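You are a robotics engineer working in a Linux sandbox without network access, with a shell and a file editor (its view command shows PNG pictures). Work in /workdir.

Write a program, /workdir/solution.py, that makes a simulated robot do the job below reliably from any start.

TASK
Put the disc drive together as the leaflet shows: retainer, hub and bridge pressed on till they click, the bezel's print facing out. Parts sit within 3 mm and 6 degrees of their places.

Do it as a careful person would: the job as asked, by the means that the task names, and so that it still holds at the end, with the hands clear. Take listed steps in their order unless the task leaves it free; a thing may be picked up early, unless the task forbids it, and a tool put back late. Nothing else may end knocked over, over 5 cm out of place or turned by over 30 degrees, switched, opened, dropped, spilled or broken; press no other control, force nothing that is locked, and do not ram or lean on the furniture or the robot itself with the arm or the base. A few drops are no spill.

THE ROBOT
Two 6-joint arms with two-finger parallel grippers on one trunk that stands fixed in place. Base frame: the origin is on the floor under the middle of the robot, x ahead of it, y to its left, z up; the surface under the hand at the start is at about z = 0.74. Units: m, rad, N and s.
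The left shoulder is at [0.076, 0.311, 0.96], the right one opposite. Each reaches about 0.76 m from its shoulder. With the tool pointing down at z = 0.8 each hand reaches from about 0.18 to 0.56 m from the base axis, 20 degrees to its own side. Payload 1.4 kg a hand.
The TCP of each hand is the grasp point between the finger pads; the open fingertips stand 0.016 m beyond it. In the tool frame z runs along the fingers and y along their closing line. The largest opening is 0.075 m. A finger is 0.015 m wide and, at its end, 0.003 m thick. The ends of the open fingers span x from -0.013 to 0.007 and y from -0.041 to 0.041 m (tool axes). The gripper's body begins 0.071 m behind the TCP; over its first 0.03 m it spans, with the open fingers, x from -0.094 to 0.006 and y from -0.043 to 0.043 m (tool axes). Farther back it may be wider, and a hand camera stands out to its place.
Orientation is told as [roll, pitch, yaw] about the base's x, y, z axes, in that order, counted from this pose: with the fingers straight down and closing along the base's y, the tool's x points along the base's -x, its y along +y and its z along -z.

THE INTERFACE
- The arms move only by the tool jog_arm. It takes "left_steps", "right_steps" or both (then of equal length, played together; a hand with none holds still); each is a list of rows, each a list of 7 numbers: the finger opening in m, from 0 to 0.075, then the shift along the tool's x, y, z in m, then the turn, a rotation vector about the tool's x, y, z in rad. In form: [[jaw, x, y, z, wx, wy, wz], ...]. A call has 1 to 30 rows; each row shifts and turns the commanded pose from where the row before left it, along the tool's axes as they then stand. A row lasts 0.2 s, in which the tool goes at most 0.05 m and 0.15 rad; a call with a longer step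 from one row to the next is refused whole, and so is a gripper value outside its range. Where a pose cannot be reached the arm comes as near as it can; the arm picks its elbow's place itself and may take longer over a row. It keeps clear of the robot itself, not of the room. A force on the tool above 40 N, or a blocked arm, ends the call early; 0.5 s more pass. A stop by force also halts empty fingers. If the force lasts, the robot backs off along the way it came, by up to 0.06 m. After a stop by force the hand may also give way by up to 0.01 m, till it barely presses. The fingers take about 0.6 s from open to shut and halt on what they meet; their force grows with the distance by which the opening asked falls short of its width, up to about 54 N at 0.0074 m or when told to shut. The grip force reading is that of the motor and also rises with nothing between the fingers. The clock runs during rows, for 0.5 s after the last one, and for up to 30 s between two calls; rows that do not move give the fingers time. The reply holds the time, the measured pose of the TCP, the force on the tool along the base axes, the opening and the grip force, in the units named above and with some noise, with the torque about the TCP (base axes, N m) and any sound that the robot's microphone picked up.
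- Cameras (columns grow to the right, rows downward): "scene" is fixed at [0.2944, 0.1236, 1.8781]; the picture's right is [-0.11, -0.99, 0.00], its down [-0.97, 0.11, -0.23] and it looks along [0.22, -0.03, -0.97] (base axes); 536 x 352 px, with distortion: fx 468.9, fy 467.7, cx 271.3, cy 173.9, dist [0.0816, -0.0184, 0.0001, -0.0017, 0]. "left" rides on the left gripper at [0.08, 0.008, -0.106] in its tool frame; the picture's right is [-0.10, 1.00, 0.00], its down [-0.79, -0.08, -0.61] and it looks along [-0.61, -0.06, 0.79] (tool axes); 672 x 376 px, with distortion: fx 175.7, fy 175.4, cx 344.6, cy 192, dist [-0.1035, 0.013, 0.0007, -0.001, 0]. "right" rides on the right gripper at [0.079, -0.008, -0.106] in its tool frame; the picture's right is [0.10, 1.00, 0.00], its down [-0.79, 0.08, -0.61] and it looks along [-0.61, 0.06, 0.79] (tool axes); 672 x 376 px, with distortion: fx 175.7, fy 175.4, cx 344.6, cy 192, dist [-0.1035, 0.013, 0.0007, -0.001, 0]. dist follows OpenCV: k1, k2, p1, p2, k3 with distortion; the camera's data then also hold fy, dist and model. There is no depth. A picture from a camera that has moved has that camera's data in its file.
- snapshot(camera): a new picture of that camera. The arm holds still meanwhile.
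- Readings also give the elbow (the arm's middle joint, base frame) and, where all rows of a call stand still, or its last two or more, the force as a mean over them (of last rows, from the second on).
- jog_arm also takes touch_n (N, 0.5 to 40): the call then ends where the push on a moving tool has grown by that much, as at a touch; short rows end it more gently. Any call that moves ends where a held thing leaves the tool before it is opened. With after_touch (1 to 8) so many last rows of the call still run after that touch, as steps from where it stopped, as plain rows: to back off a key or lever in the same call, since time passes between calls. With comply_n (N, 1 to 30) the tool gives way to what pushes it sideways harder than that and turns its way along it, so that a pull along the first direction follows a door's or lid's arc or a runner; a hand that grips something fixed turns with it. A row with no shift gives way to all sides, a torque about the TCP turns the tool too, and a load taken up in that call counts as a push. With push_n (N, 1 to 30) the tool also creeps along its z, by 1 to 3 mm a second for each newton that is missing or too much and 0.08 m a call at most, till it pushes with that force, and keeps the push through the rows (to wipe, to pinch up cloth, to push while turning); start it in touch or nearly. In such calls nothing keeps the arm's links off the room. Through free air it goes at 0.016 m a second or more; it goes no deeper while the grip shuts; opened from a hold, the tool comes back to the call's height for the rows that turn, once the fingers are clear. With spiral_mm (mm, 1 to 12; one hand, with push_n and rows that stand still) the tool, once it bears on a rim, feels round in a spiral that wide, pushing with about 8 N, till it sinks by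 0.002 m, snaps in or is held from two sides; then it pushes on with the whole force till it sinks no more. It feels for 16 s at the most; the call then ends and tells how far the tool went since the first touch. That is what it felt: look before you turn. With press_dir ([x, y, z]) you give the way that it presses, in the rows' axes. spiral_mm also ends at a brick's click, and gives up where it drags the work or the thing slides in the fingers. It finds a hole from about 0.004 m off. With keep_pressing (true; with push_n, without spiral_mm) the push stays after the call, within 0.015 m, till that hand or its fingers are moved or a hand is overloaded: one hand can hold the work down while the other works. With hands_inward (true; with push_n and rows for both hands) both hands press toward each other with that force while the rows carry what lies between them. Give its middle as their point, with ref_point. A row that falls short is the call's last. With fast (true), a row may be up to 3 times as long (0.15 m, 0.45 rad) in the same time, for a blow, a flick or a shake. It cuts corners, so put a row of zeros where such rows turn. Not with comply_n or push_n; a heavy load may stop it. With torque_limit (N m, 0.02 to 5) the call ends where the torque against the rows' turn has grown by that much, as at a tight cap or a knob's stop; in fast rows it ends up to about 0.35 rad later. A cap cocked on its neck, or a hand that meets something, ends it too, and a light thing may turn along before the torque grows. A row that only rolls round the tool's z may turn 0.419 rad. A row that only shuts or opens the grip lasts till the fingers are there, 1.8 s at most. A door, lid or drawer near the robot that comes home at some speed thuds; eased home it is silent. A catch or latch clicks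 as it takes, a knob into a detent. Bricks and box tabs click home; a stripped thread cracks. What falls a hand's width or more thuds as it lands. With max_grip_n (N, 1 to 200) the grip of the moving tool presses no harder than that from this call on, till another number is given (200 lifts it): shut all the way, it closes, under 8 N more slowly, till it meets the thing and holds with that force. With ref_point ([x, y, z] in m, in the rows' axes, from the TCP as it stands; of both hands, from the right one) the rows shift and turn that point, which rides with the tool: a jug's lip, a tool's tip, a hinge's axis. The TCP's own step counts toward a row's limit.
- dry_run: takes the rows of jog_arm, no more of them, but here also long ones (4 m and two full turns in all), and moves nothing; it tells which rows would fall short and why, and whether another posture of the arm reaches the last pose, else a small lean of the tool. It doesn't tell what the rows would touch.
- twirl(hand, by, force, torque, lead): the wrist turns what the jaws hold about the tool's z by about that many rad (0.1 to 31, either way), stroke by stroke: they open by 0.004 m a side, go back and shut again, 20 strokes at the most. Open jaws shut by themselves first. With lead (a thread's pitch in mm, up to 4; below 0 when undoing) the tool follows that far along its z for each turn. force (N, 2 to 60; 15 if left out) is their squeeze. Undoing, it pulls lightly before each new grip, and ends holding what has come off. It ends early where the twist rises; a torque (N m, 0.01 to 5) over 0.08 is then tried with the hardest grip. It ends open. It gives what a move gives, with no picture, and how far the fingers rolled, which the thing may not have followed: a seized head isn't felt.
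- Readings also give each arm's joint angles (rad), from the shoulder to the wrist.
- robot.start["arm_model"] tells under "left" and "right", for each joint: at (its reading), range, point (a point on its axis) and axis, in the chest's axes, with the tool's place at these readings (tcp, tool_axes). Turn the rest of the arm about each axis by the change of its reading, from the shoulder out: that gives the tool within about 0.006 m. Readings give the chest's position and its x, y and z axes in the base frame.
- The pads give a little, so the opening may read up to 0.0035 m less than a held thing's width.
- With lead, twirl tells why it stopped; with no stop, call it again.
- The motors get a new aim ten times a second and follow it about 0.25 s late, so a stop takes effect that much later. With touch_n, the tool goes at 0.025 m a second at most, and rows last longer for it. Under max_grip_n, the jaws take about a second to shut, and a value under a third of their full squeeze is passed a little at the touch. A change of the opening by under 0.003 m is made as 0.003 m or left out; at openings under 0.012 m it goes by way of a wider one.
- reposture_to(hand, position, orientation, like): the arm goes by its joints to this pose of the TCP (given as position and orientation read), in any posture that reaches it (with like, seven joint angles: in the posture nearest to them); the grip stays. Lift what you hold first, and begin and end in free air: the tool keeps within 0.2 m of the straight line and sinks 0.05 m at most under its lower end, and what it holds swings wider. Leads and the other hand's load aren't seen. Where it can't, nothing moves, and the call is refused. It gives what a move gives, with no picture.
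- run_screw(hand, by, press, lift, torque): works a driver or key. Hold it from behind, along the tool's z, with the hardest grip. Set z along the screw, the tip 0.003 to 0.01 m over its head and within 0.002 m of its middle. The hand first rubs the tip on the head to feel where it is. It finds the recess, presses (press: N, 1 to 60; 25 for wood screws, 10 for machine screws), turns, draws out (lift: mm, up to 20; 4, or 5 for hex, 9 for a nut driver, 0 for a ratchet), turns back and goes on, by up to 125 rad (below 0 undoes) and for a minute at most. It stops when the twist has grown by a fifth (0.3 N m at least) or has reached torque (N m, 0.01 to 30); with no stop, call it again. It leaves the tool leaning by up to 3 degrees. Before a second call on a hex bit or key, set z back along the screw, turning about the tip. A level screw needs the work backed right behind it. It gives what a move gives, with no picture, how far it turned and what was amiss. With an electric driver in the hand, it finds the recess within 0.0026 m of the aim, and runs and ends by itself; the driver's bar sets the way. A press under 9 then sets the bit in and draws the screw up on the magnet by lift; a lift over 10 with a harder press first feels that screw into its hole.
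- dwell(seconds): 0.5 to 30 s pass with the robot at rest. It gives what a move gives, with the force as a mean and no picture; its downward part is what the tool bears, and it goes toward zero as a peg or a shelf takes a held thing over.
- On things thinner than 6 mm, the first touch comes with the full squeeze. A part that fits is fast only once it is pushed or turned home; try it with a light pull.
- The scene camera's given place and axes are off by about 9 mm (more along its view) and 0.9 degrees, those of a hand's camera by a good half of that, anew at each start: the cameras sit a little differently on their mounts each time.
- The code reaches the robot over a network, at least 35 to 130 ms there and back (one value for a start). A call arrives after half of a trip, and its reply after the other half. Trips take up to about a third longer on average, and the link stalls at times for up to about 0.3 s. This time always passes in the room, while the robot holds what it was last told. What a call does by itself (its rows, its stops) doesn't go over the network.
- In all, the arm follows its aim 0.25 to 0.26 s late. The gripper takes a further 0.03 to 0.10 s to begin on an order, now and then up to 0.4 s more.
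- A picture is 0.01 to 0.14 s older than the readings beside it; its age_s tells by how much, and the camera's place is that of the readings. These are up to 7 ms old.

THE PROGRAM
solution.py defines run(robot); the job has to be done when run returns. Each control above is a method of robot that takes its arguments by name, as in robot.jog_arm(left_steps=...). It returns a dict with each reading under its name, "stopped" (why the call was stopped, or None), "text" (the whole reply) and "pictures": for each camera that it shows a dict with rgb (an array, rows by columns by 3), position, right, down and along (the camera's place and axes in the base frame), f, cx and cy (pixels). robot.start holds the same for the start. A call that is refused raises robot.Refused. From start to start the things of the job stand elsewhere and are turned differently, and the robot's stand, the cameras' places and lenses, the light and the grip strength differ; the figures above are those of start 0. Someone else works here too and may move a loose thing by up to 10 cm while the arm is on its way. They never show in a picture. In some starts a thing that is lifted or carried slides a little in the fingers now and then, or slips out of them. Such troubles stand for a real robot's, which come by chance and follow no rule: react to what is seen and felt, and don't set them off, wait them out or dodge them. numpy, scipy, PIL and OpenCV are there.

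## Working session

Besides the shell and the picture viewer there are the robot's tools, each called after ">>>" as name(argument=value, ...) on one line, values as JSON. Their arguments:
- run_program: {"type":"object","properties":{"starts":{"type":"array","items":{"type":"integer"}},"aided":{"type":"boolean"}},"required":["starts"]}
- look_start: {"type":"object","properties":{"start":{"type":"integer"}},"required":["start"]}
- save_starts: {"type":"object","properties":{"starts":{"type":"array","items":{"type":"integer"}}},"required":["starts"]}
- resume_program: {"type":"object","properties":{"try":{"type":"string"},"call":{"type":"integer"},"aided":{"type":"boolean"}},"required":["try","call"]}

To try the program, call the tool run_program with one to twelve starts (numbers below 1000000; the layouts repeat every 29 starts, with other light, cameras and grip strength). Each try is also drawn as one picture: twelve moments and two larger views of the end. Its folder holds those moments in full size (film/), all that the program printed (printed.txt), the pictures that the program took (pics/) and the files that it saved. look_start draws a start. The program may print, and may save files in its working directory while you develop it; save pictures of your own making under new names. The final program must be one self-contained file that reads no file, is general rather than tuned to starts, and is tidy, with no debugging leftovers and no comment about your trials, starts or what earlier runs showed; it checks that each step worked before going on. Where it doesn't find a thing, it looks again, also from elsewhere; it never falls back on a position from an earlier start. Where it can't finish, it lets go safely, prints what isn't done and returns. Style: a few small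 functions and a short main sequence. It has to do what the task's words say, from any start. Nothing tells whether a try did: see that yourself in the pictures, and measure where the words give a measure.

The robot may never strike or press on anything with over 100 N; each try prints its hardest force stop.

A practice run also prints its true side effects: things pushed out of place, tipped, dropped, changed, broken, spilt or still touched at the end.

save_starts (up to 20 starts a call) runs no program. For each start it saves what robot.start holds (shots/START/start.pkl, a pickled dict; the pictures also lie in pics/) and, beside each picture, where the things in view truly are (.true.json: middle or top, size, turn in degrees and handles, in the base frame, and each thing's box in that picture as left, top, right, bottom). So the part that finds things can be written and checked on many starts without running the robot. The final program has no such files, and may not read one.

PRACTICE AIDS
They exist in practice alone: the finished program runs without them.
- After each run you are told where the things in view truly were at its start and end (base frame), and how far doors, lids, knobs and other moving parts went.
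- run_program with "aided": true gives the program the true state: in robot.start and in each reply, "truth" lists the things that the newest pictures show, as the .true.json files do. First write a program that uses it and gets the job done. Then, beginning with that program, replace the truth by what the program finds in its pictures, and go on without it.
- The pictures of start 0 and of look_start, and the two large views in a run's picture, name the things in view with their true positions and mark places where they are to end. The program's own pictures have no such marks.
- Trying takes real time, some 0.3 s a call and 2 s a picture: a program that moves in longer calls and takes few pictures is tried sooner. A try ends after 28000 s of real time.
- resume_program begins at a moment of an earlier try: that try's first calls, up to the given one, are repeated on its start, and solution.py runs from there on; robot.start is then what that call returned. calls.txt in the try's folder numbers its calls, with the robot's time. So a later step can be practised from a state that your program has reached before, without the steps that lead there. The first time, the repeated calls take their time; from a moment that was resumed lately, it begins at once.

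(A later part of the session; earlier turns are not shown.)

>>> run_program(starts=[26,15], aided=true)

```text
start 26: the program ran to its end; ended at 492 s after 455 calls; force stops 0; side effects: none; picture: runs/011_start26/film.png
truly, at the start (base frame, m): drive frame middle [0.458, -0.052, 0.768], turned -90.0 degrees; orange damper middle [0.261, 0.155, 0.745], turned 38.0 degrees; blue damper middle [0.31, 0.218, 0.745], turned 79.0 degrees; blue damper middle [0.308, 0.037, 0.745], turned 160.0 degrees; white gear middle [0.459, -0.259, 0.748], turned 45.0 degrees; yellow gear middle [0.533, -0.204, 0.748], turned -100.0 degrees; grey gear middle [0.395, -0.345, 0.748], turned -138.0 degrees; laser deck middle [0.558, 0.135, 0.752], turned -100.0 degrees; white disc clamp middle [0.371, -0.171, 0.748], turned 92.0 degrees; front bezel middle [0.682, -0.308, 0.755], turned -127.0 degrees; red gear retainer middle [0.379, -0.23, 0.745], turned -29.0 degrees; black spindle hub middle [0.275, -0.011, 0.746], turned 99.0 degrees; clamp bridge middle [0.643, -0.082, 0.745], turned 67.0 degrees; small red valve middle [0.454, -0.431, 0.784], turned -82.0 degrees; small red valve middle [0.518, -0.431, 0.784], turned -102.0 degrees; blue can capacitor middle [0.582, -0.431, 0.79], turned -84.0 degrees
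truly, at the end (base frame, m): drive frame middle [0.455, -0.053, 0.768], turned -89.0 degrees; orange damper middle [0.444, -0.013, 0.751], turned -57.0 degrees; orange damper middle [0.642, 0.251, 0.745], turned -172.0 degrees; blue damper middle [0.289, 0.177, 0.747], turned 45.0 degrees; blue damper middle [0.547, -0.008, 0.751], turned 80.0 degrees; white gear middle [0.398, -0.018, 0.753], turned 117.0 degrees; yellow gear middle [0.399, -0.044, 0.758], turned -31.0 degrees; grey gear middle [0.4, -0.073, 0.763], turned -48.0 degrees; laser deck middle [0.558, 0.135, 0.752], turned -100.0 degrees; white disc clamp middle [0.371, -0.171, 0.748], turned 92.0 degrees; front bezel middle [0.682, -0.308, 0.755], turned -127.0 degrees; red gear retainer middle [0.4, -0.073, 0.776], turned -1.0 degrees; black spindle hub middle [0.275, -0.011, 0.746], turned 99.0 degrees; clamp bridge middle [0.643, -0.082, 0.745], turned 67.0 degrees; white caddy middle [0.36, 0.395, 0.756], turned -90.0 degrees; red lens brush middle [0.515, 0.555, 0.79], turned 90.0 degrees

start 15: the program ran to its end; ended at 263 s after 245 calls; force stops 0; side effects: none; picture: runs/011_start15/film.png
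truly, at the start (base frame, m): drive frame middle [0.548, 0.14, 0.768], turned -90.0 degrees; orange damper middle [0.269, 0.316, 0.745], turned -170.0 degrees; orange damper middle [0.404, 0.225, 0.747], turned -68.0 degrees; blue damper middle [0.478, 0.254, 0.747], turned -162.0 degrees; blue damper middle [0.392, 0.025, 0.745], turned 140.0 degrees; white gear middle [0.416, -0.031, 0.748], turned 158.0 degrees; yellow gear middle [0.306, -0.084, 0.747], turned -118.0 degrees; grey gear middle [0.346, 0.249, 0.747], turned -56.0 degrees; laser deck middle [0.573, 0.346, 0.752], turned 164.0 degrees; white disc clamp middle [0.604, -0.165, 0.749], turned 77.0 degrees; front bezel middle [0.643, -0.031, 0.755], turned -102.0 degrees; red gear retainer middle [0.395, -0.091, 0.746], turned -176.0 degrees; black spindle hub middle [0.339, 0.117, 0.746], turned -169.0 degrees; clamp bridge middle [0.521, -0.048, 0.745], turned 50.0 degrees; small red valve middle [0.454, -0.231, 0.784], turned -82.0 degrees; small red valve middle [0.518, -0.231, 0.784], turned -102.0 degrees
truly, at the end (base frame, m): drive frame middle [0.547, 0.141, 0.768], turned -90.0 degrees; orange damper middle [0.269, 0.316, 0.745], turned -170.0 degrees; orange damper middle [0.537, 0.181, 0.751], turned 179.0 degrees; blue damper middle [0.629, 0.182, 0.766], turned -148.0 degrees; blue damper middle [0.618, 0.102, 0.751], turned 167.0 degrees; white gear middle [0.416, -0.031, 0.748], turned 158.0 degrees; yellow gear middle [0.306, -0.084, 0.747], turned -118.0 degrees; grey gear middle [0.346, 0.249, 0.747], turned -56.0 degrees; laser deck middle [0.573, 0.346, 0.752], turned 164.0 degrees; white disc clamp middle [0.604, -0.165, 0.749], turned 77.0 degrees; front bezel middle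 [0.643, -0.031, 0.755], turned -102.0 degrees; red gear retainer middle [0.395, -0.091, 0.746], turned -176.0 degrees; black spindle hub middle [0.339, 0.117, 0.746], turned -169.0 degrees; clamp bridge middle [0.521, -0.048, 0.745], turned 50.0 degrees; small red valve middle [0.454, -0.231, 0.784], turned -82.0 degrees; small red valve middle [0.518, -0.231, 0.784], turned -102.0 degrees
```

```bash
cd /workdir; grep -E "^(PART|DONE| SUNK|Trouble)|!!|press|gripped" runs/011*/log.txt | cut -d: -f2- | cut -c1-170; head -75 runs/011_start26/log.txt | cut -c1-170
```

```text
PART blue damper (-40, 80, 4) 2.028 1.78 left -0.6 0.407
  gripped 0.014 0.014 tip z 4.943
DONE blue damper err [1.4 0.6 4.6] true-seat [-1.   2.  15.5] tilt 32
PART blue damper (40, 80, 4) 3.8 1.752 left -0.6 0.422
  gripped 0.013 0.014 tip z 4.723
DONE blue damper err [ 0.6 -0.8 25.4] true-seat [-1.  -9.   0.5] tilt 0
PART orange damper (-40, -10, 4) 0.653 0.087 left 0.0 0.507
  gripped 0.014 0.014 tip z 1.764
 SUNK 2.196 [-0.06 -0.08 15.81  5.45 -3.65 -0.67]
DONE orange damper err [ 0.2  0.  -0.5] true-seat [-0.  -0.   0.5] tilt 0
PART orange damper (40, -10, 4) 1.979 1.394 left -0.5 0.523
DONE orange damper err [-0.   0.  -0.8] true-seat [-215.  -268.    -5.5] tilt 0
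PART white gear (-36, -56, 5) 0.857 0.412 left 0.0 0.661
DONE white gear err [-1.1 -0.  -0.4] true-seat [208. -75.  -5.] tilt 0
PART yellow gear (-10, -56, 10) 0.541 0.202 left -0.1 0.358
DONE yellow gear err [-0.9 -0.8  0.1] true-seat [ 235. -185.  -11.] tilt 0
PART grey gear (19, -56, 15) 0.354 0.078 left 0.0 0.338
DONE grey gear err [-0.5 -0.7 -0.8] true-seat [-127. -145.  -16.] tilt 0
PART retainer (19, -56, 29) 0.923 0.795 left -0.3 0.456
DONE retainer err [-0.7 -1.1 -0.5] true-seat [213.  -96.  -29.5] tilt 8
PART blue damper (-40, 80, 4) 1.606 1.334 right -0.5 0.463
  gripped 0.015 0.014 tip z 2.785
 SUNK -0.201 [ 0.19  0.77 18.19  0.67 -5.33 -0.88]
 SUNK -1.54 [ 0.21 -0.82 19.57 -7.11 -3.24 -1.24]
 SUNK -1.544 [ 0.36 -1.11 19.56 -3.28 -4.43 -1.75]
 SUNK -1.601 [ 0.18 -0.75 19.62 -4.51 -4.72  0.13]
 SUNK -1.718 [ 0.08 -0.61 19.72 -2.55 -5.93  0.8 ]
DONE blue damper err [  3.9 -13.   -0.5] true-seat [-4.  13.   0.5] tilt 180
PART blue damper (40, 80, 4) 1.638 1.385 right -0.5 0.309
  gripped 0.01 0.014 tip z 6.755
 SUNK 4.919 [-0.3   0.37 13.08 -1.32 -6.56 -2.27]
DONE blue damper err [ 83.  -13.   -0.5] true-seat [-83.   13.    0.5] tilt 180
PART orange damper (-40, -10, 4) 0.619 0.084 left 0.0 0.538
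  gripped 0.014 0.014 tip z -1.831
 SUNK -1.175 [ 0.93  0.78 19.16  6.74 -5.14 -0.46]
 SUNK -0.916 [ 0.43  0.56 18.91  5.27  2.51 -0.33]
 SUNK -1.374 [ 0.81  0.44 19.36  5.04  1.31 -0.59]
 SUNK -1.616 [ 1.46  0.73 19.6   6.28  2.52 -1.  ]
 SUNK -1.356 [ 0.73  0.37 19.34  6.34  2.63 -3.57]
DONE orange damper err [ 0.1 -0.6 -0.5] true-seat [-0.2  0.7  0.5] tilt 0
PART white gear (-36, -56, 5) 0.363 0.075 right 0.0 0.505
  gripped 0.012 0.014 tip z 4.88
 SUNK 2.535 [-0.63  0.44 12.47 -2.56  2.42 -0.49]
DONE white gear err [ 0.1 -0.6 -0. ] true-seat [ 0.   0.6 -0. ] tilt 0
PART yellow gear (-10, -56, 10) 0.68 0.26 right -0.1 0.403
  gripped 0.015 0.014 tip z 5.539
 SUNK 1.837 [ 0.44 -1.19 13.17  2.92 -6.89  5.  ]
 SUNK -0.301 [ 0.52  0.75 15.31  3.2  -6.67 -0.24]
 SUNK -0.4 [ 0.64  0.56 15.41  5.54 -4.66  0.07]
 SUNK -0.127 [ 0.77 -0.09 15.13 -0.37  0.62 -0.47]
 SUNK -1.541 [ 0.59  1.8  16.55 10.83  4.96 -1.48]
DONE yellow gear err [ 0.  -0.2 -0. ] true-seat [ 0.   0.2 -0. ] tilt 0
PART grey gear (19, -56, 15) 0.549 0.085 right 0.0 0.437
  gripped 0.012 0.014 tip z 4.805
 SUNK 9.164 [ 0.8  -1.11 11.83 -4.75  1.84 -0.1 ]
DONE grey gear err [ 0.  -0.7  0. ] true-seat [ 0.   0.7 -0. ] tilt 0
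PART retainer (19, -56, 29) 1.067 0.088 right 0.0 0.396
  gripped 0.013 0.014 tip z -0.947
 SUNK 5.517 [-0.22 -0.69  1.49 -8.64 -8.72  1.74]
  !! 479.2 None ['heard: snap']
  press 10 [ 2.2  2.2 16.1] [-0.34  0.27 -3.44  0.57 -0.82  1.  ] 0
  press 18 [ 2.3  2.2 22.8] [-2.12 -0.52 -3.51 -0.63  4.43  0.99] 0
  press 26 [ 1.8  1.3 29.2] [-3.06 -1.25 -4.69 -3.01 11.31 -0.02] 0
DONE retainer err [-0.4 -1.  -0.5] true-seat [0.  0.7 0.5] tilt 0
mount left 0.583 [ 0.67 -0.37  1.93 -2.56 -0.08  5.53]
mount right 0.636 [ 4.05 -0.74 -3.82 -5.36 -9.81  2.12]
    look 0 call 4 t 11.4 left q 0.67 odd 1 slack [ 0.  -0.   0.7  0.6 -0.9 -0.3]
    look 1 call 6 t 13.8 left q 0.61 odd 3 slack [-0.  -0.3  0.3  2.5 -0.8 -1.2]
    look 2 call 9 t 21.2 right q 0.603 odd 12 slack [ 0.5  1.9 -0.1 -0.1  0.1  3.3]
    look 3 call 11 t 23.8 right q 0.61 odd 2 slack [ 0.3 -0.3 -0.1 -1.   1.2  2.3]
PART blue damper (-40, 80, 4) 1.606 1.334 right -0.5 0.463
    look 4 call 14 t 32.7 right q 0.644 odd 2 slack [ 0.8 -0.4  0.3 -0.7  3.9 -0.6]
  spot blue damper 0.462 err [0.4 1.2 1. ] true-seat [ -49.  -230.    -5.5] tilt 0
    look 5 call 16 t 35.0 right q 0.606 odd 0 slack [ 0.2 -0.5  0.1  0.1  2.6 -0.9]
  spot blue damper 0.504 err [1.2 0.9 1. ] true-seat [ -49.  -230.    -5.5] tilt 0
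  line_up 0 height 3.314 off [ 2.12  4.02  1.54 16.95 -7.91 -0.02]
   nudge [  0.     0.     0.   -18.36  -3.02   1.69] left [-3.    0.    0.   -1.36 -3.02 -3.31]
    look 6 call 18 t 36.8 right q 0.614 odd 2 slack [-0.1 -1.1 -0.2  0.7  2.5  0.8]
  spot blue damper 0.432 err [0.9 0.6 1.1] true-seat [ -49.  -230.    -5.5] tilt 0
  line_up 1 height 3.819 off [-0.14  0.75  0.17  3.14  0.77  2.01]
    look 7 call 20 t 38.5 right q 0.619 odd 1 slack [-0.  -0.5 -0.  -1.6  2.3  0.3]
  spot blue damper 0.397 err [1.3 0.3 1.1] true-seat [ -49.  -230.    -5.5] tilt 0
  line_up 0 height 4.644 off [ 0.9   2.24  0.81  9.39 -3.29  1.29]
   nudge [ 0.    0.   -0.   -9.55 -3.05  0.  ] left [ 0.    0.    0.   -3.55 -1.05  0.  ]
    look 8 call 22 t 40.3 right q 0.634 odd 0 slack [ 0.2 -0.7 -0.   0.7  2.9  0.7]
  spot blue damper 0.446 err [1.2 0.4 1.1] true-seat [ -49.  -230.    -5.5] tilt 0
  line_up 1 height 4.613 off [ 0.25  1.19  0.38  5.   -0.79  1.57]
    look 9 call 25 t 42.8 right q 0.637 odd 2 slack [-0.3  0.5 -0.2 -2.7 -0.3 -3. ]
  gripped 0.015 0.014 tip z 2.785
  hold 0.327 [-0.11 -0.5   0.07 -4.08  1.44 -0.  ] at [ 4.04  0.02 15.75] err [1.2 0.2 0.2] true-seat [ -49.  -229.    -4.5] tilt 0
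    look 10 call 29 t 49.7 right q 0.708 odd 11 slack [ 1.6  0.3 -0.9 -9.2 -2.3  0.5]
  hold 0.328 [-0.08 -0.18  0.01  0.69 -0.14  0.  ] at [ 3.86 -0.02 15.83] err [ 1.1 -2.5 -0.1] true-seat [ 3.   0.  82.5] tilt 1
    look 11 call 31 t 52.2 right q 0.615 odd 5 slack [ 1.1  0.7 -0.4 -5.6  0.1 -0.2]
  hold 0.254 [-0.45  0.02  0.    0.13 -0.4  -0.  ] at [ 3.78 -0.46 15.87] err [ 1.9 -1.   0.5] true-seat [-3.   3.  30.5] tilt 1
    look 12 call 33 t 53.8 right q 0.605 odd 2 slack [ 0.7  0.6 -0.5 -4.3 -0.3 -1.4]
  hold 0.3 [ 0.32 -0.34  0.01  0.44  0.15  0.  ] at [ 3.56 -0.07 15.98] err [ 1.  -1.3  0.3] true-seat [-2.   2.  24.5] tilt 1
  line_up 0 height 7.256 off [ 1.38  0.48  0.47  2.95 -6.13 -4.96]
   nudge [ 0.    8.71  0.   -5.5   3.03  4.25] left [ 2.    8.71  0.    5.5   3.03 -0.75]
    look 13 call 35 t 55.5 right q 0.601 odd 6 slack [ 1.3  1.  -0.6 -2.6  0.8 -3.2]
  hold 0.266 [ 0.08 -0.06  0.    0.1  -0.01  0.  ] at [ 3.52  0.03 15.99] err [ 1.5 -1.3 -0.2] true-seat [-4.   4.  25.5] tilt 1
  line_up 1 height 7.074 off [-0.61 -1.14 -0.22 -5.48  2.09  0.18]
   nudge [ 0.    8.33  0.    4.34  2.94 -1.66] left [ 0.    8.33 -7.    4.34  2.94  3.34]
    look 14 call 37 t 57.2 right q 0.615 odd 3 slack [ 0.8  0.9 -0.7 -3.1 -0.5 -2.8]
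  hold 0.264 [ 0.04 -0.   -0.    0.45 -0.16 -0.  ] at [ 3.53  0.07 15.99] err [ 0.8 -0.9 -0.1] true-seat [-2.   2.  23.5] tilt 0
  line_up 2 height 5.542 off [ 0.46 -0.18  0.15  0.05 -2.37 -4.27]
   nudge [ 0.    0.   -0.   -0.98  2.98  3.48] left [ 0.    2.   -6.    4.02  2.98 -1.52]
    look 15 call 39 t 59.0 right q 0.621 odd 4 slack [ 1.2  0.7  0.1 -1.9  0.3 -2.6]
  hold 0.283 [-0.14 -0.06  0.    0.07 -0.49 -0.  ] at [ 3.45 -0.05 16.03] err [ 0.9 -0.2  0.4] true-seat [-2.   1.  21.5] tilt 1
  line_up 3 height 4.028 off [ 0.31 -0.29  0.11 -1.92 -1.5   0.54]
    look 16 call 41 t 60.6 right q 0.594 odd 3 slack [-0.8  0.2 -1.1 -2.1 -2.5  0.1]
  hold 0.23 [ 0.   -0.17  0.   -0.06 -0.22  0.  ] at [ 3.3  -0.01 16.1 ] err [ 1.  -0.8 -0.3] true-seat [-1.   0.  18.5] tilt 1
 SUNK -0.201 [ 0.19  0.77 18.19  0.67 -5.33 -0.88]
    look 17 call 43 t 62.3 right q 0.616 odd 1 slack [ 0.4  0.  -0.  -2.1  0.4 -0.9]
  hold 0.239 [ 0.15  0.46 -0.01 -0.75 -0.    0.  ] at [ 3.74  0.02 15.89] err [ 1.  -1.   0.4] true-seat [-1.   0.  21.5] tilt 1
    look 18 call 45 t 64.0 right q 0.594 odd 0 slack [-0.2  0.3 -0.3 -1.2 -0.9  0. ]
  hold 0.273 [-0.07 -0.29  0.01  0.88 -0.12 -0.  ] at [ 3.47  0.02 16.02] err [ 0.5 -1.   0.2] true-seat [ 0.   0.  20.5] tilt 1
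  line_up 0 height 3.331 off [ 1.92  1.18  0.65  5.36 -8.02 -2.52]
   nudge [ 0.    0.    0.   -8.96  1.17  2.34] left [ 0.    0.   -7.   10.04 -0.83 -0.66]
    look 19 call 47 t 65.6 right q 0.575 odd 0 slack [-0.1  0.  -0.3 -2.6 -1.6  0.1]
  hold 0.244 [ 0.03 -0.09  0.    0.16  0.05  0.  ] at [ 3.39  0.07 16.06] err [ 1.5 -0.8  0.4] true-seat [-2.   2.  19.5] tilt 0
  line_up 1 height 1.59 off [-0.79 -0.21 -0.28 -0.54  3.43  0.28]
   nudge [ 0.    0.   -0.    3.25 -1.49  0.  ] left [0.   0.   0.   3.25 4.51 0.  ]
    look 20 call 49 t 67.3 right q 0.609 odd 0 slack [-0.2  0.  -0.1  0.4 -1.2  0.8]
  hold 0.284 [ 0.    0.08 -0.   -0.27 -0.23  0.  ] at [ 3.47  0.05 16.02] err [ 0.6 -1.2  0.1] true-seat [-2.   2.  19.5] tilt 1
  line_up 2 height 1.437 off [-0.4  -1.09 -0.15 -5.28  1.14 -0.2 ]
   nudge [ 0.    0.   -0.    3.53  3.44 -0.  ] left [ 0.    0.    0.    1.53 -2.56  0.  ]
    look 21 call 51 t 69.0 right q 0.609 odd 0 slack [-0.3  0.2 -0.2 -2.  -1.7  0.5]
  hold 0.273 [ 0.06  0.13 -0.    0.03  0.18 -0.  ] at [ 3.59  0.08 15.96] err [ 0.5 -1.2  0.2] true-seat [-1.   2.  19.5] tilt 0
  line_up 3 height 1.59 off [-0.4  -0.16 -0.14 -0.82  1.76  0.94]
    look 22 call 53 t 70.6 right q 0.607 odd 2 slack [-0.5  0.2 -0.9 -1.1 -2.   0.4]
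  hold 0.279 [-0.08  0.1  -0.   -0.45 -0.01  0.  ] at [ 3.66 -0.03 15.92] err [ 0.6 -1.3  0.1] true-seat [-1.   2.  19.5] tilt 0
 SUNK -1.54 [ 0.21 -0.82 19.57 -7.11 -3.24 -1.24]
    look 23 call 55 t 72.2 right q 0.609 odd 0 slack [-0.3  0.2 -0.3 -1.6 -0.6  0.5]
  hold 0.278 [ 0.01  0.09 -0.   -0.12 -0.35  0.  ] at [ 3.75 -0.04 15.88] err [ 0.6 -1.3 -0.3] true-seat [ 1.  -1.  21.5] tilt 1
    look 24 call 57 t 73.9 right q 0.603 odd 1 slack [ 0.3  0.8 -0.6 -2.8 -1.5 -1.9]
  hold 0.233 [ 0.01 -0.04  0.    0.17  0.01  0.  ] at [ 3.71 -0.02 15.89] err [ 1.5 -1.9  0.2] true-seat [-1.   1.  21.5] tilt 1
  line_up 0 height 4.396 off [ 2.11  1.37  0.71  5.62 -8.62 -0.52]
   nudge [  0.     0.     0.   -10.17   0.     0.  ] left [-2.    0.    0.   -8.17 -2.    0.  ]
    look 25 call 59 t 75.6 right q 0.596 odd 0 slack [-0.1  0.1 -0.3 -2.5 -0.2 -0.1]
```

```bash
cd /workdir; f=runs/011_start15/log.txt; grep -E "Trouble:" $f | sort | uniq -c; awk '/^PART yellow/,/^DONE yellow/' $f | grep -v spot | cut -c1-150 | head -34;  awk '/^PART orange damper \(40/,/^DONE/' $f | grep nudge | cut -c1-150 | head -34; python3 -c "
import pickle
for s in (26,15):
    R=pickle.load(open(f'runs/011_start{s}/rec.pkl','rb'));print([round(r['width']*1e3,1) for r in R][4:90:2])"
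```

```text
      1 <run_path>.Trouble: out of reach
      6 <run_path>.Trouble: the hand does not settle
PART yellow gear (-10, -56, 10) 0.541 0.202 left -0.1 0.358
    look 75 call 175 t 203.4 left q 0.568 odd 2 slack [-0.7 -1.9 -0.   0.7  0.7 -2.3]
    look 76 call 178 t 206.7 left q 0.58 odd 1 slack [-0.2 -0.3  0.1 -0.7 -0.7  4. ]
  line_up 0 height 59.635 off [  -42.06   -64.79   -23.25  -606.35   -61.39 -1944.37]
   nudge [  169.9    139.26    67.91  -483.68    78.71 -1812.69] left [  169.9    120.26    67.91  -465.68   102.71 -1812.69]
    look 77 call 180 t 208.3 left q 0.583 odd 1 slack [ 0.1  0.3 -0.2 -0.4  0.1  6.2]
  line_up 1 height 50.554 off [  -44.83   -57.09   -25.67  -605.8    -93.06 -1945.8 ]
   nudge [  171.29   115.75    77.93  -471.87   103.16 -1808.95] left [  170.29   104.75    70.93  -468.87   105.16 -1807.95]
    look 78 call 182 t 209.9 left q 0.634 odd 1 slack [-0.1  0.2 -0.2 -1.8 -1.5  5. ]
  line_up 2 height 46.486 off [  -43.54   -56.85   -23.78  -629.2    -78.83 -1939.52]
   nudge [  170.12   106.3     68.13  -466.01   103.88 -1809.31] left [  170.12   106.3     68.13  -467.01   103.88 -1810.31]
    look 79 call 184 t 211.6 left q 0.638 odd 0 slack [-0.1  0.3 -0.2 -1.6  0.4  3.4]
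  line_up 3 height 45.797 off [  -43.58   -57.02   -24.64  -631.69   -78.15 -1941.55]
   nudge [  170.39   104.62    71.35  -470.42   104.03 -1811.5 ] left [  170.39    94.62    89.35  -477.42   104.03 -1813.5 ]
    look 80 call 186 t 213.3 left q 0.642 odd 0 slack [-0.3  0.3 -0.1 -3.6  0.2  3. ]
  line_up 4 height 42.561 off [  -45.89   -55.31   -27.59  -625.26   -70.62 -1943.63]
   nudge [  169.38    95.99    86.18  -475.19   102.02 -1814.86] left [  167.38    93.99    81.18  -461.19   102.02 -1809.86]
    look 81 call 188 t 214.9 left q 0.615 odd 0 slack [-0.5 -0.3 -0.3 -3.2 -2.   0.8]
  line_up 5 height 41.642 off [  -47.21   -52.42   -26.37  -607.33   -71.02 -1941.7 ]
   nudge [  167.45    93.33    84.01  -461.18   102.47 -1812.04] left [  167.45    83.33    85.01  -463.18   104.47 -1808.04]
    look 82 call 190 t 216.7 left q 0.611 odd 1 slack [-0.6 -0.5 -0.4 -2.6 -4.3  0.9]
  line_up 6 height 37.762 off [  -46.57   -51.19   -26.93  -620.5    -61.32 -1934.15]
   nudge [  166.83    84.04    84.8   -461.51   105.   -1808.64] left [  168.83    78.04    93.8   -466.51   107.   -1807.64]
    look 83 call 192 t 218.3 left q 0.614 odd 2 slack [ 0.1 -0.6 -0.3  1.6 -3.8  3.5]
  line_up 7 height 37.126 off [  -46.45   -51.41   -27.25  -620.94   -68.05 -1933.26]
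   nudge [  169.62    82.34    84.15  -461.73   111.09 -1804.15] left [  170.62    82.34    98.15  -465.73   112.09 -1800.15]
    look 84 call 194 t 219.9 left q 0.604 odd 3 slack [ 0.6 -0.6 -0.3  4.7 -1.6  5.8]
  line_up 8 height 37.435 off [  -47.59   -49.85   -30.48  -600.44   -81.08 -1932.63]
   nudge [  170.41    82.53    98.    -467.91   114.99 -1797.92] left [  170.41    98.53    89.    -469.91   111.99 -1809.92]
Traceback (most recent call last):
  File "solution.py", line 914, in run
    take(c,p,g);seat_part(c,g.arm,seat);p.in_frame=seat
    ~~~~^^^^^^^
  File "solution.py", line 773, in take
   nudge [ -36.4   242.14   47.12 -350.27   -5.35  -18.42] left [ -36.4   242.14   47.12 -341.27   -5.35  -16.42]
[30.1, 30.1, 30.1, 13.3, 13.3, 13.3, 13.3, 13.3, 13.3, 13.3, 13.3, 13.3, 13.3, 13.3, 13.3, 13.0, 13.0, 13.0, 22.0, 30.1, 30.1, 30.1, 9.9, 0.0, 0.0, 0.0, 0.0, 0.0, 0.0, 9.9, 29.5, 29.5, 13.6, 13.6, 13.6, 13.6, 13.6, 13.6, 13.6, 13.6, 13.6, 13.6, 13.6]
[30.1, 30.1, 29.9, 30.1, 30.1, 13.8, 13.6, 13.6, 13.6, 13.6, 13.6, 22.5, 29.7, 29.7, 29.7, 13.1, 12.9, 29.9, 29.9, 13.8, 13.6, 13.6, 13.6, 13.6, 22.5, 29.7, 29.7, 29.7, 29.7, 29.7, 29.7, 29.7, 29.7, 29.7, 29.7, 38.6, 29.7, 29.7, 29.7, 29.7, 29.7, 29.7, 29.7]
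```

```bash
cd /workdir && ls && cat build.sh && wc -l src/*.py dev.py exp/*.py
```

```text
an.py
ba.py
build.sh
cam.py
dev.py
err.pkl
exp
gp.pkl
kin.py
layouts.pkl
lib.py
models.py
old
pics
plot.py
runs
shots
solution.py
src
start0
v
views.pkl
vis.py
#!/bin/bash
# build.sh [experiment.py]: lib.py = sources + dev helpers; solution.py = lib.py + experiment
cd /workdir; (for f in src/*.py; do cat $f; echo; echo; done; cat dev.py) > lib.py; cat lib.py $1 > solution.py </dev/null; python3 -c "import ast;ast.parse(open('solution.py').read())"
   79 src/a_geo.py
  176 src/b_vis.py
   90 src/c_models.py
   35 src/c_parts.py
  165 src/d_arm.py
   75 src/e_cell.py
   66 src/g_plan.py
  138 src/h_handle.py
   39 dev.py
    4 exp/common.py
   30 exp/e1.py
   16 exp/e2.py
   38 exp/e3.py
  951 total
```

```bash
cd /workdir && cat src/a_geo.py src/b_vis.py
```

```text
"""Assemble the disc drive with two arms, guided by the hand cameras."""
import functools
import itertools
from dataclasses import dataclass

import cv2
import numpy as np
from scipy.spatial import ConvexHull
from scipy.spatial.transform import Rotation

MM = 1e-3
TABLE = 0.7405
norm = np.linalg.norm


# ---------------------------------------------------------------- poses (4 x 4 matrices)

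def turn(v):
    return cv2.Rodrigues(np.array(v, float))[0]


def pose(p=(0, 0, 0), R=None):
    T = np.eye(4)
    T[:3, 3] = p
    if R is not None:
        T[:3, :3] = R
    return T


def inv(T):
    return pose(-T[:3, :3].T @ T[:3, 3], T[:3, :3].T)


def apply(T, points):
    return np.asarray(points, float) @ T[:3, :3].T + T[:3, 3]


def unit(v):
    return v / (norm(v, axis=-1, keepdims=True) + 1e-12)


def step(x):
    return pose(x[:3], turn(x[3:]))


def unstep(T):
    return np.r_[T[:3, 3], Rotation.from_matrix(T[:3, :3]).as_rotvec()]


def flat(x, y, z, yaw=0.0):
    return pose((x, y, z), turn((0, 0, yaw)))


def up(height):
    return pose((0, 0, height))


def yaw_of(T):
    return np.arctan2(T[1, 0], T[0, 0])


def tilt_of(T):
    return np.arccos(np.clip(T[2, 2], -1, 1))


def wrap(angle):
    return (angle + np.pi) % (2 * np.pi) - np.pi


def adjoint(T):
    """Turns a small step in the axes of T into one in the outer axes."""
    A = np.zeros((6, 6))
    A[:3, :3] = A[3:, 3:] = T[:3, :3]
    A[:3, 3:] = np.cross(T[:3, 3], T[:3, :3].T).T
    return A


def spread(xy, z, tilt, yaw):
    return np.diag([xy * MM, xy * MM, z * MM, tilt, tilt, yaw])
# ---------------------------------------------------------------- fitting solid models to pictures

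class Shape:
    """A union of coloured convex solids (corners in mm) with sample points along their edges."""

    def __init__(self, *solids):
        self.solids, self.corners, edges = [], [], []
        for corners, colour in solids:
            v = np.array(corners, float) * MM
            hull, middle = ConvexHull(v), v.mean(0)
            planes = np.unique(hull.equations.round(7), axis=0)
            self.solids.append((planes, middle, norm(v - middle, axis=1).max(), np.array(colour) / 255))
            self.corners.extend(v)
            for f, g in ((f, g) for f, near in enumerate(hull.neighbors) for g in near if f < g):
                n1, n2 = hull.equations[[f, g], :3]
                if n1 @ n2 < 0.9999:
                    a, b = v[np.intersect1d(hull.simplices[f], hull.simplices[g])]
                    n = int(np.ceil(norm(b - a) / (2 * MM)))
                    edges += [(a + (b - a) * (t + 0.5) / n, (b - a) / n, n1, n2) for t in range(n)]
        self.corners = np.array(self.corners)
        self.points, self.along, self.n1, self.n2 = np.array(edges).transpose(1, 0, 2)

    def distance(self, points):
        """About how far each point lies outside the shape."""
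        return np.min([(points @ planes[:, :3].T + planes[:, 3]).max(1) for planes, *_ in self.solids], axis=0)

    def cast(self, eye, rays, depth, colour):
        for planes, middle, radius, paint in self.solids:
            to = middle - eye
            t = rays @ to
            i = np.flatnonzero((to @ to - t * t < radius ** 2) & (t - radius < depth))
            if len(i):
                slope = rays[i] @ planes[:, :3].T + 1e-12
                t = -(planes[:, :3] @ eye + planes[:, 3]) / slope
                enter = np.where(slope < 0, t, -1)
                face, near = enter.argmax(1), enter.max(1)
                hit = (near > 0) & (near < np.where(slope > 0, t, 9).min(1)) & (near < depth[i])
                depth[i[hit]] = near[hit]
                colour[i[hit]] = paint * (0.5 + 0.5 * np.maximum(planes[face[hit], 2:3], 0))


def cast(scene, rays):
    """Depth and colour (nan for none) that rays meet in a list of (shape, pose in the camera)."""
    depth, colour = np.full(len(rays), 9.0), np.full((len(rays), 3), np.nan)
    for shape, T in scene:
        shape.cast(inv(T)[:3, 3], rays @ T[:3, :3], depth, colour)
    return depth, colour


def likeness(seen, colour):
    d = np.nan_to_num(np.log((seen + 0.1) / (colour + 0.1)))
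    return np.exp(-0.5 * ((d.mean(-1) / 0.6) ** 2 + d.var(-1) / 0.2 ** 2))


class View:
    """One picture. The poses that its methods take are in the camera's axes."""

    def __init__(self, picture):
        self.rgb = picture['rgb']
        self.img = cv2.GaussianBlur(self.rgb.astype(np.float32) / 255, (0, 0), 0.5)
        self.focal = np.array([picture['f'], picture['fy']])
        self.centre = np.array([picture['cx'], picture['cy']])
        self.dist = picture['dist']
        self.pose, self.hand = np.eye(4), []

    def pixels(self, Q):
        z = np.maximum(Q[..., 2], 1e-3)
        x, y = Q[..., 0] / z, Q[..., 1] / z
        r = np.minimum(x * x + y * y, 20)
        k1, k2, p1, p2 = self.dist[:4]
        g = 1 + k1 * r + k2 * r * r
        return np.stack([x * g + 2 * p1 * x * y + p2 * (r + 2 * x * x),
                         y * g + 2 * p2 * x * y + p1 * (r + 2 * y * y)], -1) * self.focal + self.centre

    def sees(self, Q, margin=2):
        uv = self.pixels(Q)
        inside = ((uv > margin) & (uv < np.array(self.rgb.shape[1::-1]) - 1 - margin)).all(-1)
        return inside & (Q[..., 2] > 0.25 * norm(Q, axis=-1))

    def sample(self, uv):
        return cv2.remap(self.img, uv.astype(np.float32), None, cv2.INTER_CUBIC, borderMode=cv2.BORDER_REPLICATE)

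    def outline(self, shape, T, others):
        """The visible edge points: place, pixel, normal, length and the colours on either side."""
        look = shape.points - inv(T)[:3, 3]
        a, b = (look * shape.n1).sum(1) < 0, (look * shape.n2).sum(1) < 0
        i = np.flatnonzero((a != b) | (a & ((shape.n1 * shape.n2).sum(1) < 0.75)))
        i = i[self.sees(apply(T, shape.points[i]))]
        Q, t = apply(T, shape.points[i]), shape.along[i] @ T[:3, :3].T
        uv, d = self.pixels(Q), self.pixels(Q + t / 2) - self.pixels(Q - t / 2)
        n, aside = unit(d[:, ::-1] * [1, -1]), unit(np.cross(Q, t)) * 1e-4
        aside *= (0.7 / (((self.pixels(Q + aside) - uv) * n).sum(1) + 1e-9))[:, None]
        depth, colour = cast([(shape, T), *others], unit(np.r_[Q, Q - aside, Q + aside]))
        _, lo, hi = colour.reshape(3, -1, 3)
        ok = (depth[:len(Q)] > norm(Q, axis=1) - 0.3 * MM) & ~(norm(hi - lo, axis=1) < 0.08)
        ok &= np.isfinite(lo[:, 0]) | np.isfinite(hi[:, 0])
        return [v[ok] for v in (shape.points[i], uv, n, np.minimum(norm(d, axis=1), 3), lo, hi)]

    def edges_near(self, uv, n, lo, hi, reach):
        """Offsets and strengths of the picture's edges along each normal."""
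        at = uv[:, None] + np.arange(-reach - 2.5, reach + 2.6, 0.5)[:, None] * n[:, None]
        along = n[:, None, ::-1] * [0.7, -0.7]
        seen = np.maximum(self.sample(at + along) + self.sample(at - along), 0) / 2
        lo, hi = lo[:, None], hi[:, None]
        slope = (seen[:, 6:-4] - seen[:, 4:-6]) / np.sqrt(cv2.blur(seen.mean(2), (41, 1))[:, 5:-5, None] + 0.03)
        before, after = np.where(np.isnan(lo), seen[:, :-10], lo), np.where(np.isnan(hi), seen[:, 10:], hi)
        sure = np.isfinite(hi + lo)[..., 0] | (norm(after - before, axis=2) > 0.35)
        hue = unit(after + 0.03) - unit(before + 0.03)
        g = np.where(sure, (slope * unit(after - before)).sum(2), norm(slope, axis=2))
        g = np.where(norm(hue, axis=2) > 0.3, np.minimum(norm(slope, axis=2), 4 * (slope * unit(hue)).sum(2)), g)
        g = np.maximum(g, 0)
        like = 0.3 + 0.7 * likeness(seen[:, 3:-9], lo) * likeness(seen[:, 9:-3], hi)
        a, b, c = g[:, :-2], g[:, 1:-1], g[:, 2:]
        offset = np.arange(0.5 - reach, reach - 0.4, 0.5) + np.clip((c - a) / np.maximum(2 * b - a - c, 1e-6), -1, 1) / 4
        return offset, ((b > a) & (b >= c)) * like * b * b / (b * b + 0.05 ** 2)

    def fit(self, shape, T0, B, others, reach, x):
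        """Pose, quality (0 to 1) and covariance of a shape near T0; B is its spread in its own axes."""
        for R in (reach, max(3, reach // 3), 3, 3)[reach <= 3:]:
            T = T0 @ step(B @ x)
            P, uv, n, w, lo, hi = self.outline(shape, T, others)
            if len(P) < 8:
                return T0, 0.0, B @ B.T
            offset, strength = self.edges_near(uv, n, lo, hi, R)
            g = np.stack([((self.pixels(apply(T, P + 1e-5 * e)) - uv) * n).sum(1) * 1e5 for e in np.eye(3)], 1)
            J, rows = np.c_[g, np.cross(P, g)] @ B, np.arange(len(P))
            dx = best_shift(J, strength, w, x, R) if R > 3 else 0 * x
            for sigma in (1.3, 1, 0.8, 0.6, 0.6):
                like = strength * np.exp(-0.5 * ((offset - (J @ dx)[:, None]) / sigma) ** 2)
                best = rows, like.argmax(1)
                W = w * like[best] / (like.sum(1) + 0.15) * strength[best]
                H = J.T @ (J * W[:, None]) + np.eye(len(x))
                dx = np.linalg.solve(H, J.T @ (W * offset[best]) - x)
            x = x + dx
        self.marks = dict(uv=uv + n * (J @ dx)[:, None], l=like[best])  # DEV
        return T0 @ step(B @ x), w @ like[best] / w.sum(), B @ np.linalg.solve(H, B.T)


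def best_shift(J, strength, w, x, reach):
    """Random search, coarse to fine, for the step that lays most edge points on edges."""
    rng = np.random.default_rng(0)
    some = rng.permutation(len(J))[:400]
    J, rows, dx = J[some], np.arange(len(some)), 0 * x
    C = np.linalg.inv(np.eye(len(x)) + J.T @ J / len(J) / (reach / 2.5) ** 2)
    for blur in np.geomspace(reach / 5, 0.7, 4):
        table = cv2.GaussianBlur(strength[some], (0, 1), 2 * blur, borderType=cv2.BORDER_CONSTANT) * 5 * blur
        table = np.minimum(table, 1) * w[some, None] / w[some].sum()
        table[:, [0, -1]] = 0
        X = np.vstack([dx, dx + rng.standard_normal((1200, len(x))) @ np.linalg.cholesky(C).T])
        column = np.clip((2 * (X @ J.T + reach) - 0.5).astype(int), 0, table.shape[1] - 1)
        best = X[np.argsort(0.003 * ((x + X) ** 2).sum(1) - table[rows, column].sum(1))[:30]]
        dx = best[:3].mean(0) if blur > 0.8 else best[0]
        C = (best - dx).T @ (best - dx) / 30 + 0.05 * C
    return dx


def locate(view, shape, guess, B, others=(), tries=1, good=0.55):
    """Fit a shape near a guess; all poses are in the base frame here."""
    eye = inv(view.pose)
    T0, others = eye @ guess, view.hand + [(s, eye @ T) for s, T in others]
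    P = shape.points[::7]
    P = P[view.sees(apply(T0, P), -30)]
    if len(P) == 0:
        return guess, 0.0, B @ B.T
    moves = [view.pixels(apply(T0 @ step(b), P)) - view.pixels(apply(T0, P)) for b in B.T]
    reach = int(np.clip(2 * np.median(np.sqrt(np.square(moves).sum((0, 2)))), 3, 28))
    rng, best = np.random.default_rng(1), None
    for attempt in range(tries):
        found = view.fit(shape, T0, B, others, reach, rng.standard_normal(B.shape[1]) * (attempt > 0))
        if best is None or found[1] > best[1]:
            best = found
            marks = getattr(view, 'marks', None)  # DEV
        if best[1] > good:
            break
    view.__dict__.setdefault('shown', []).append(marks)  # DEV
    return view.pose @ best[0], best[1], best[2]
```

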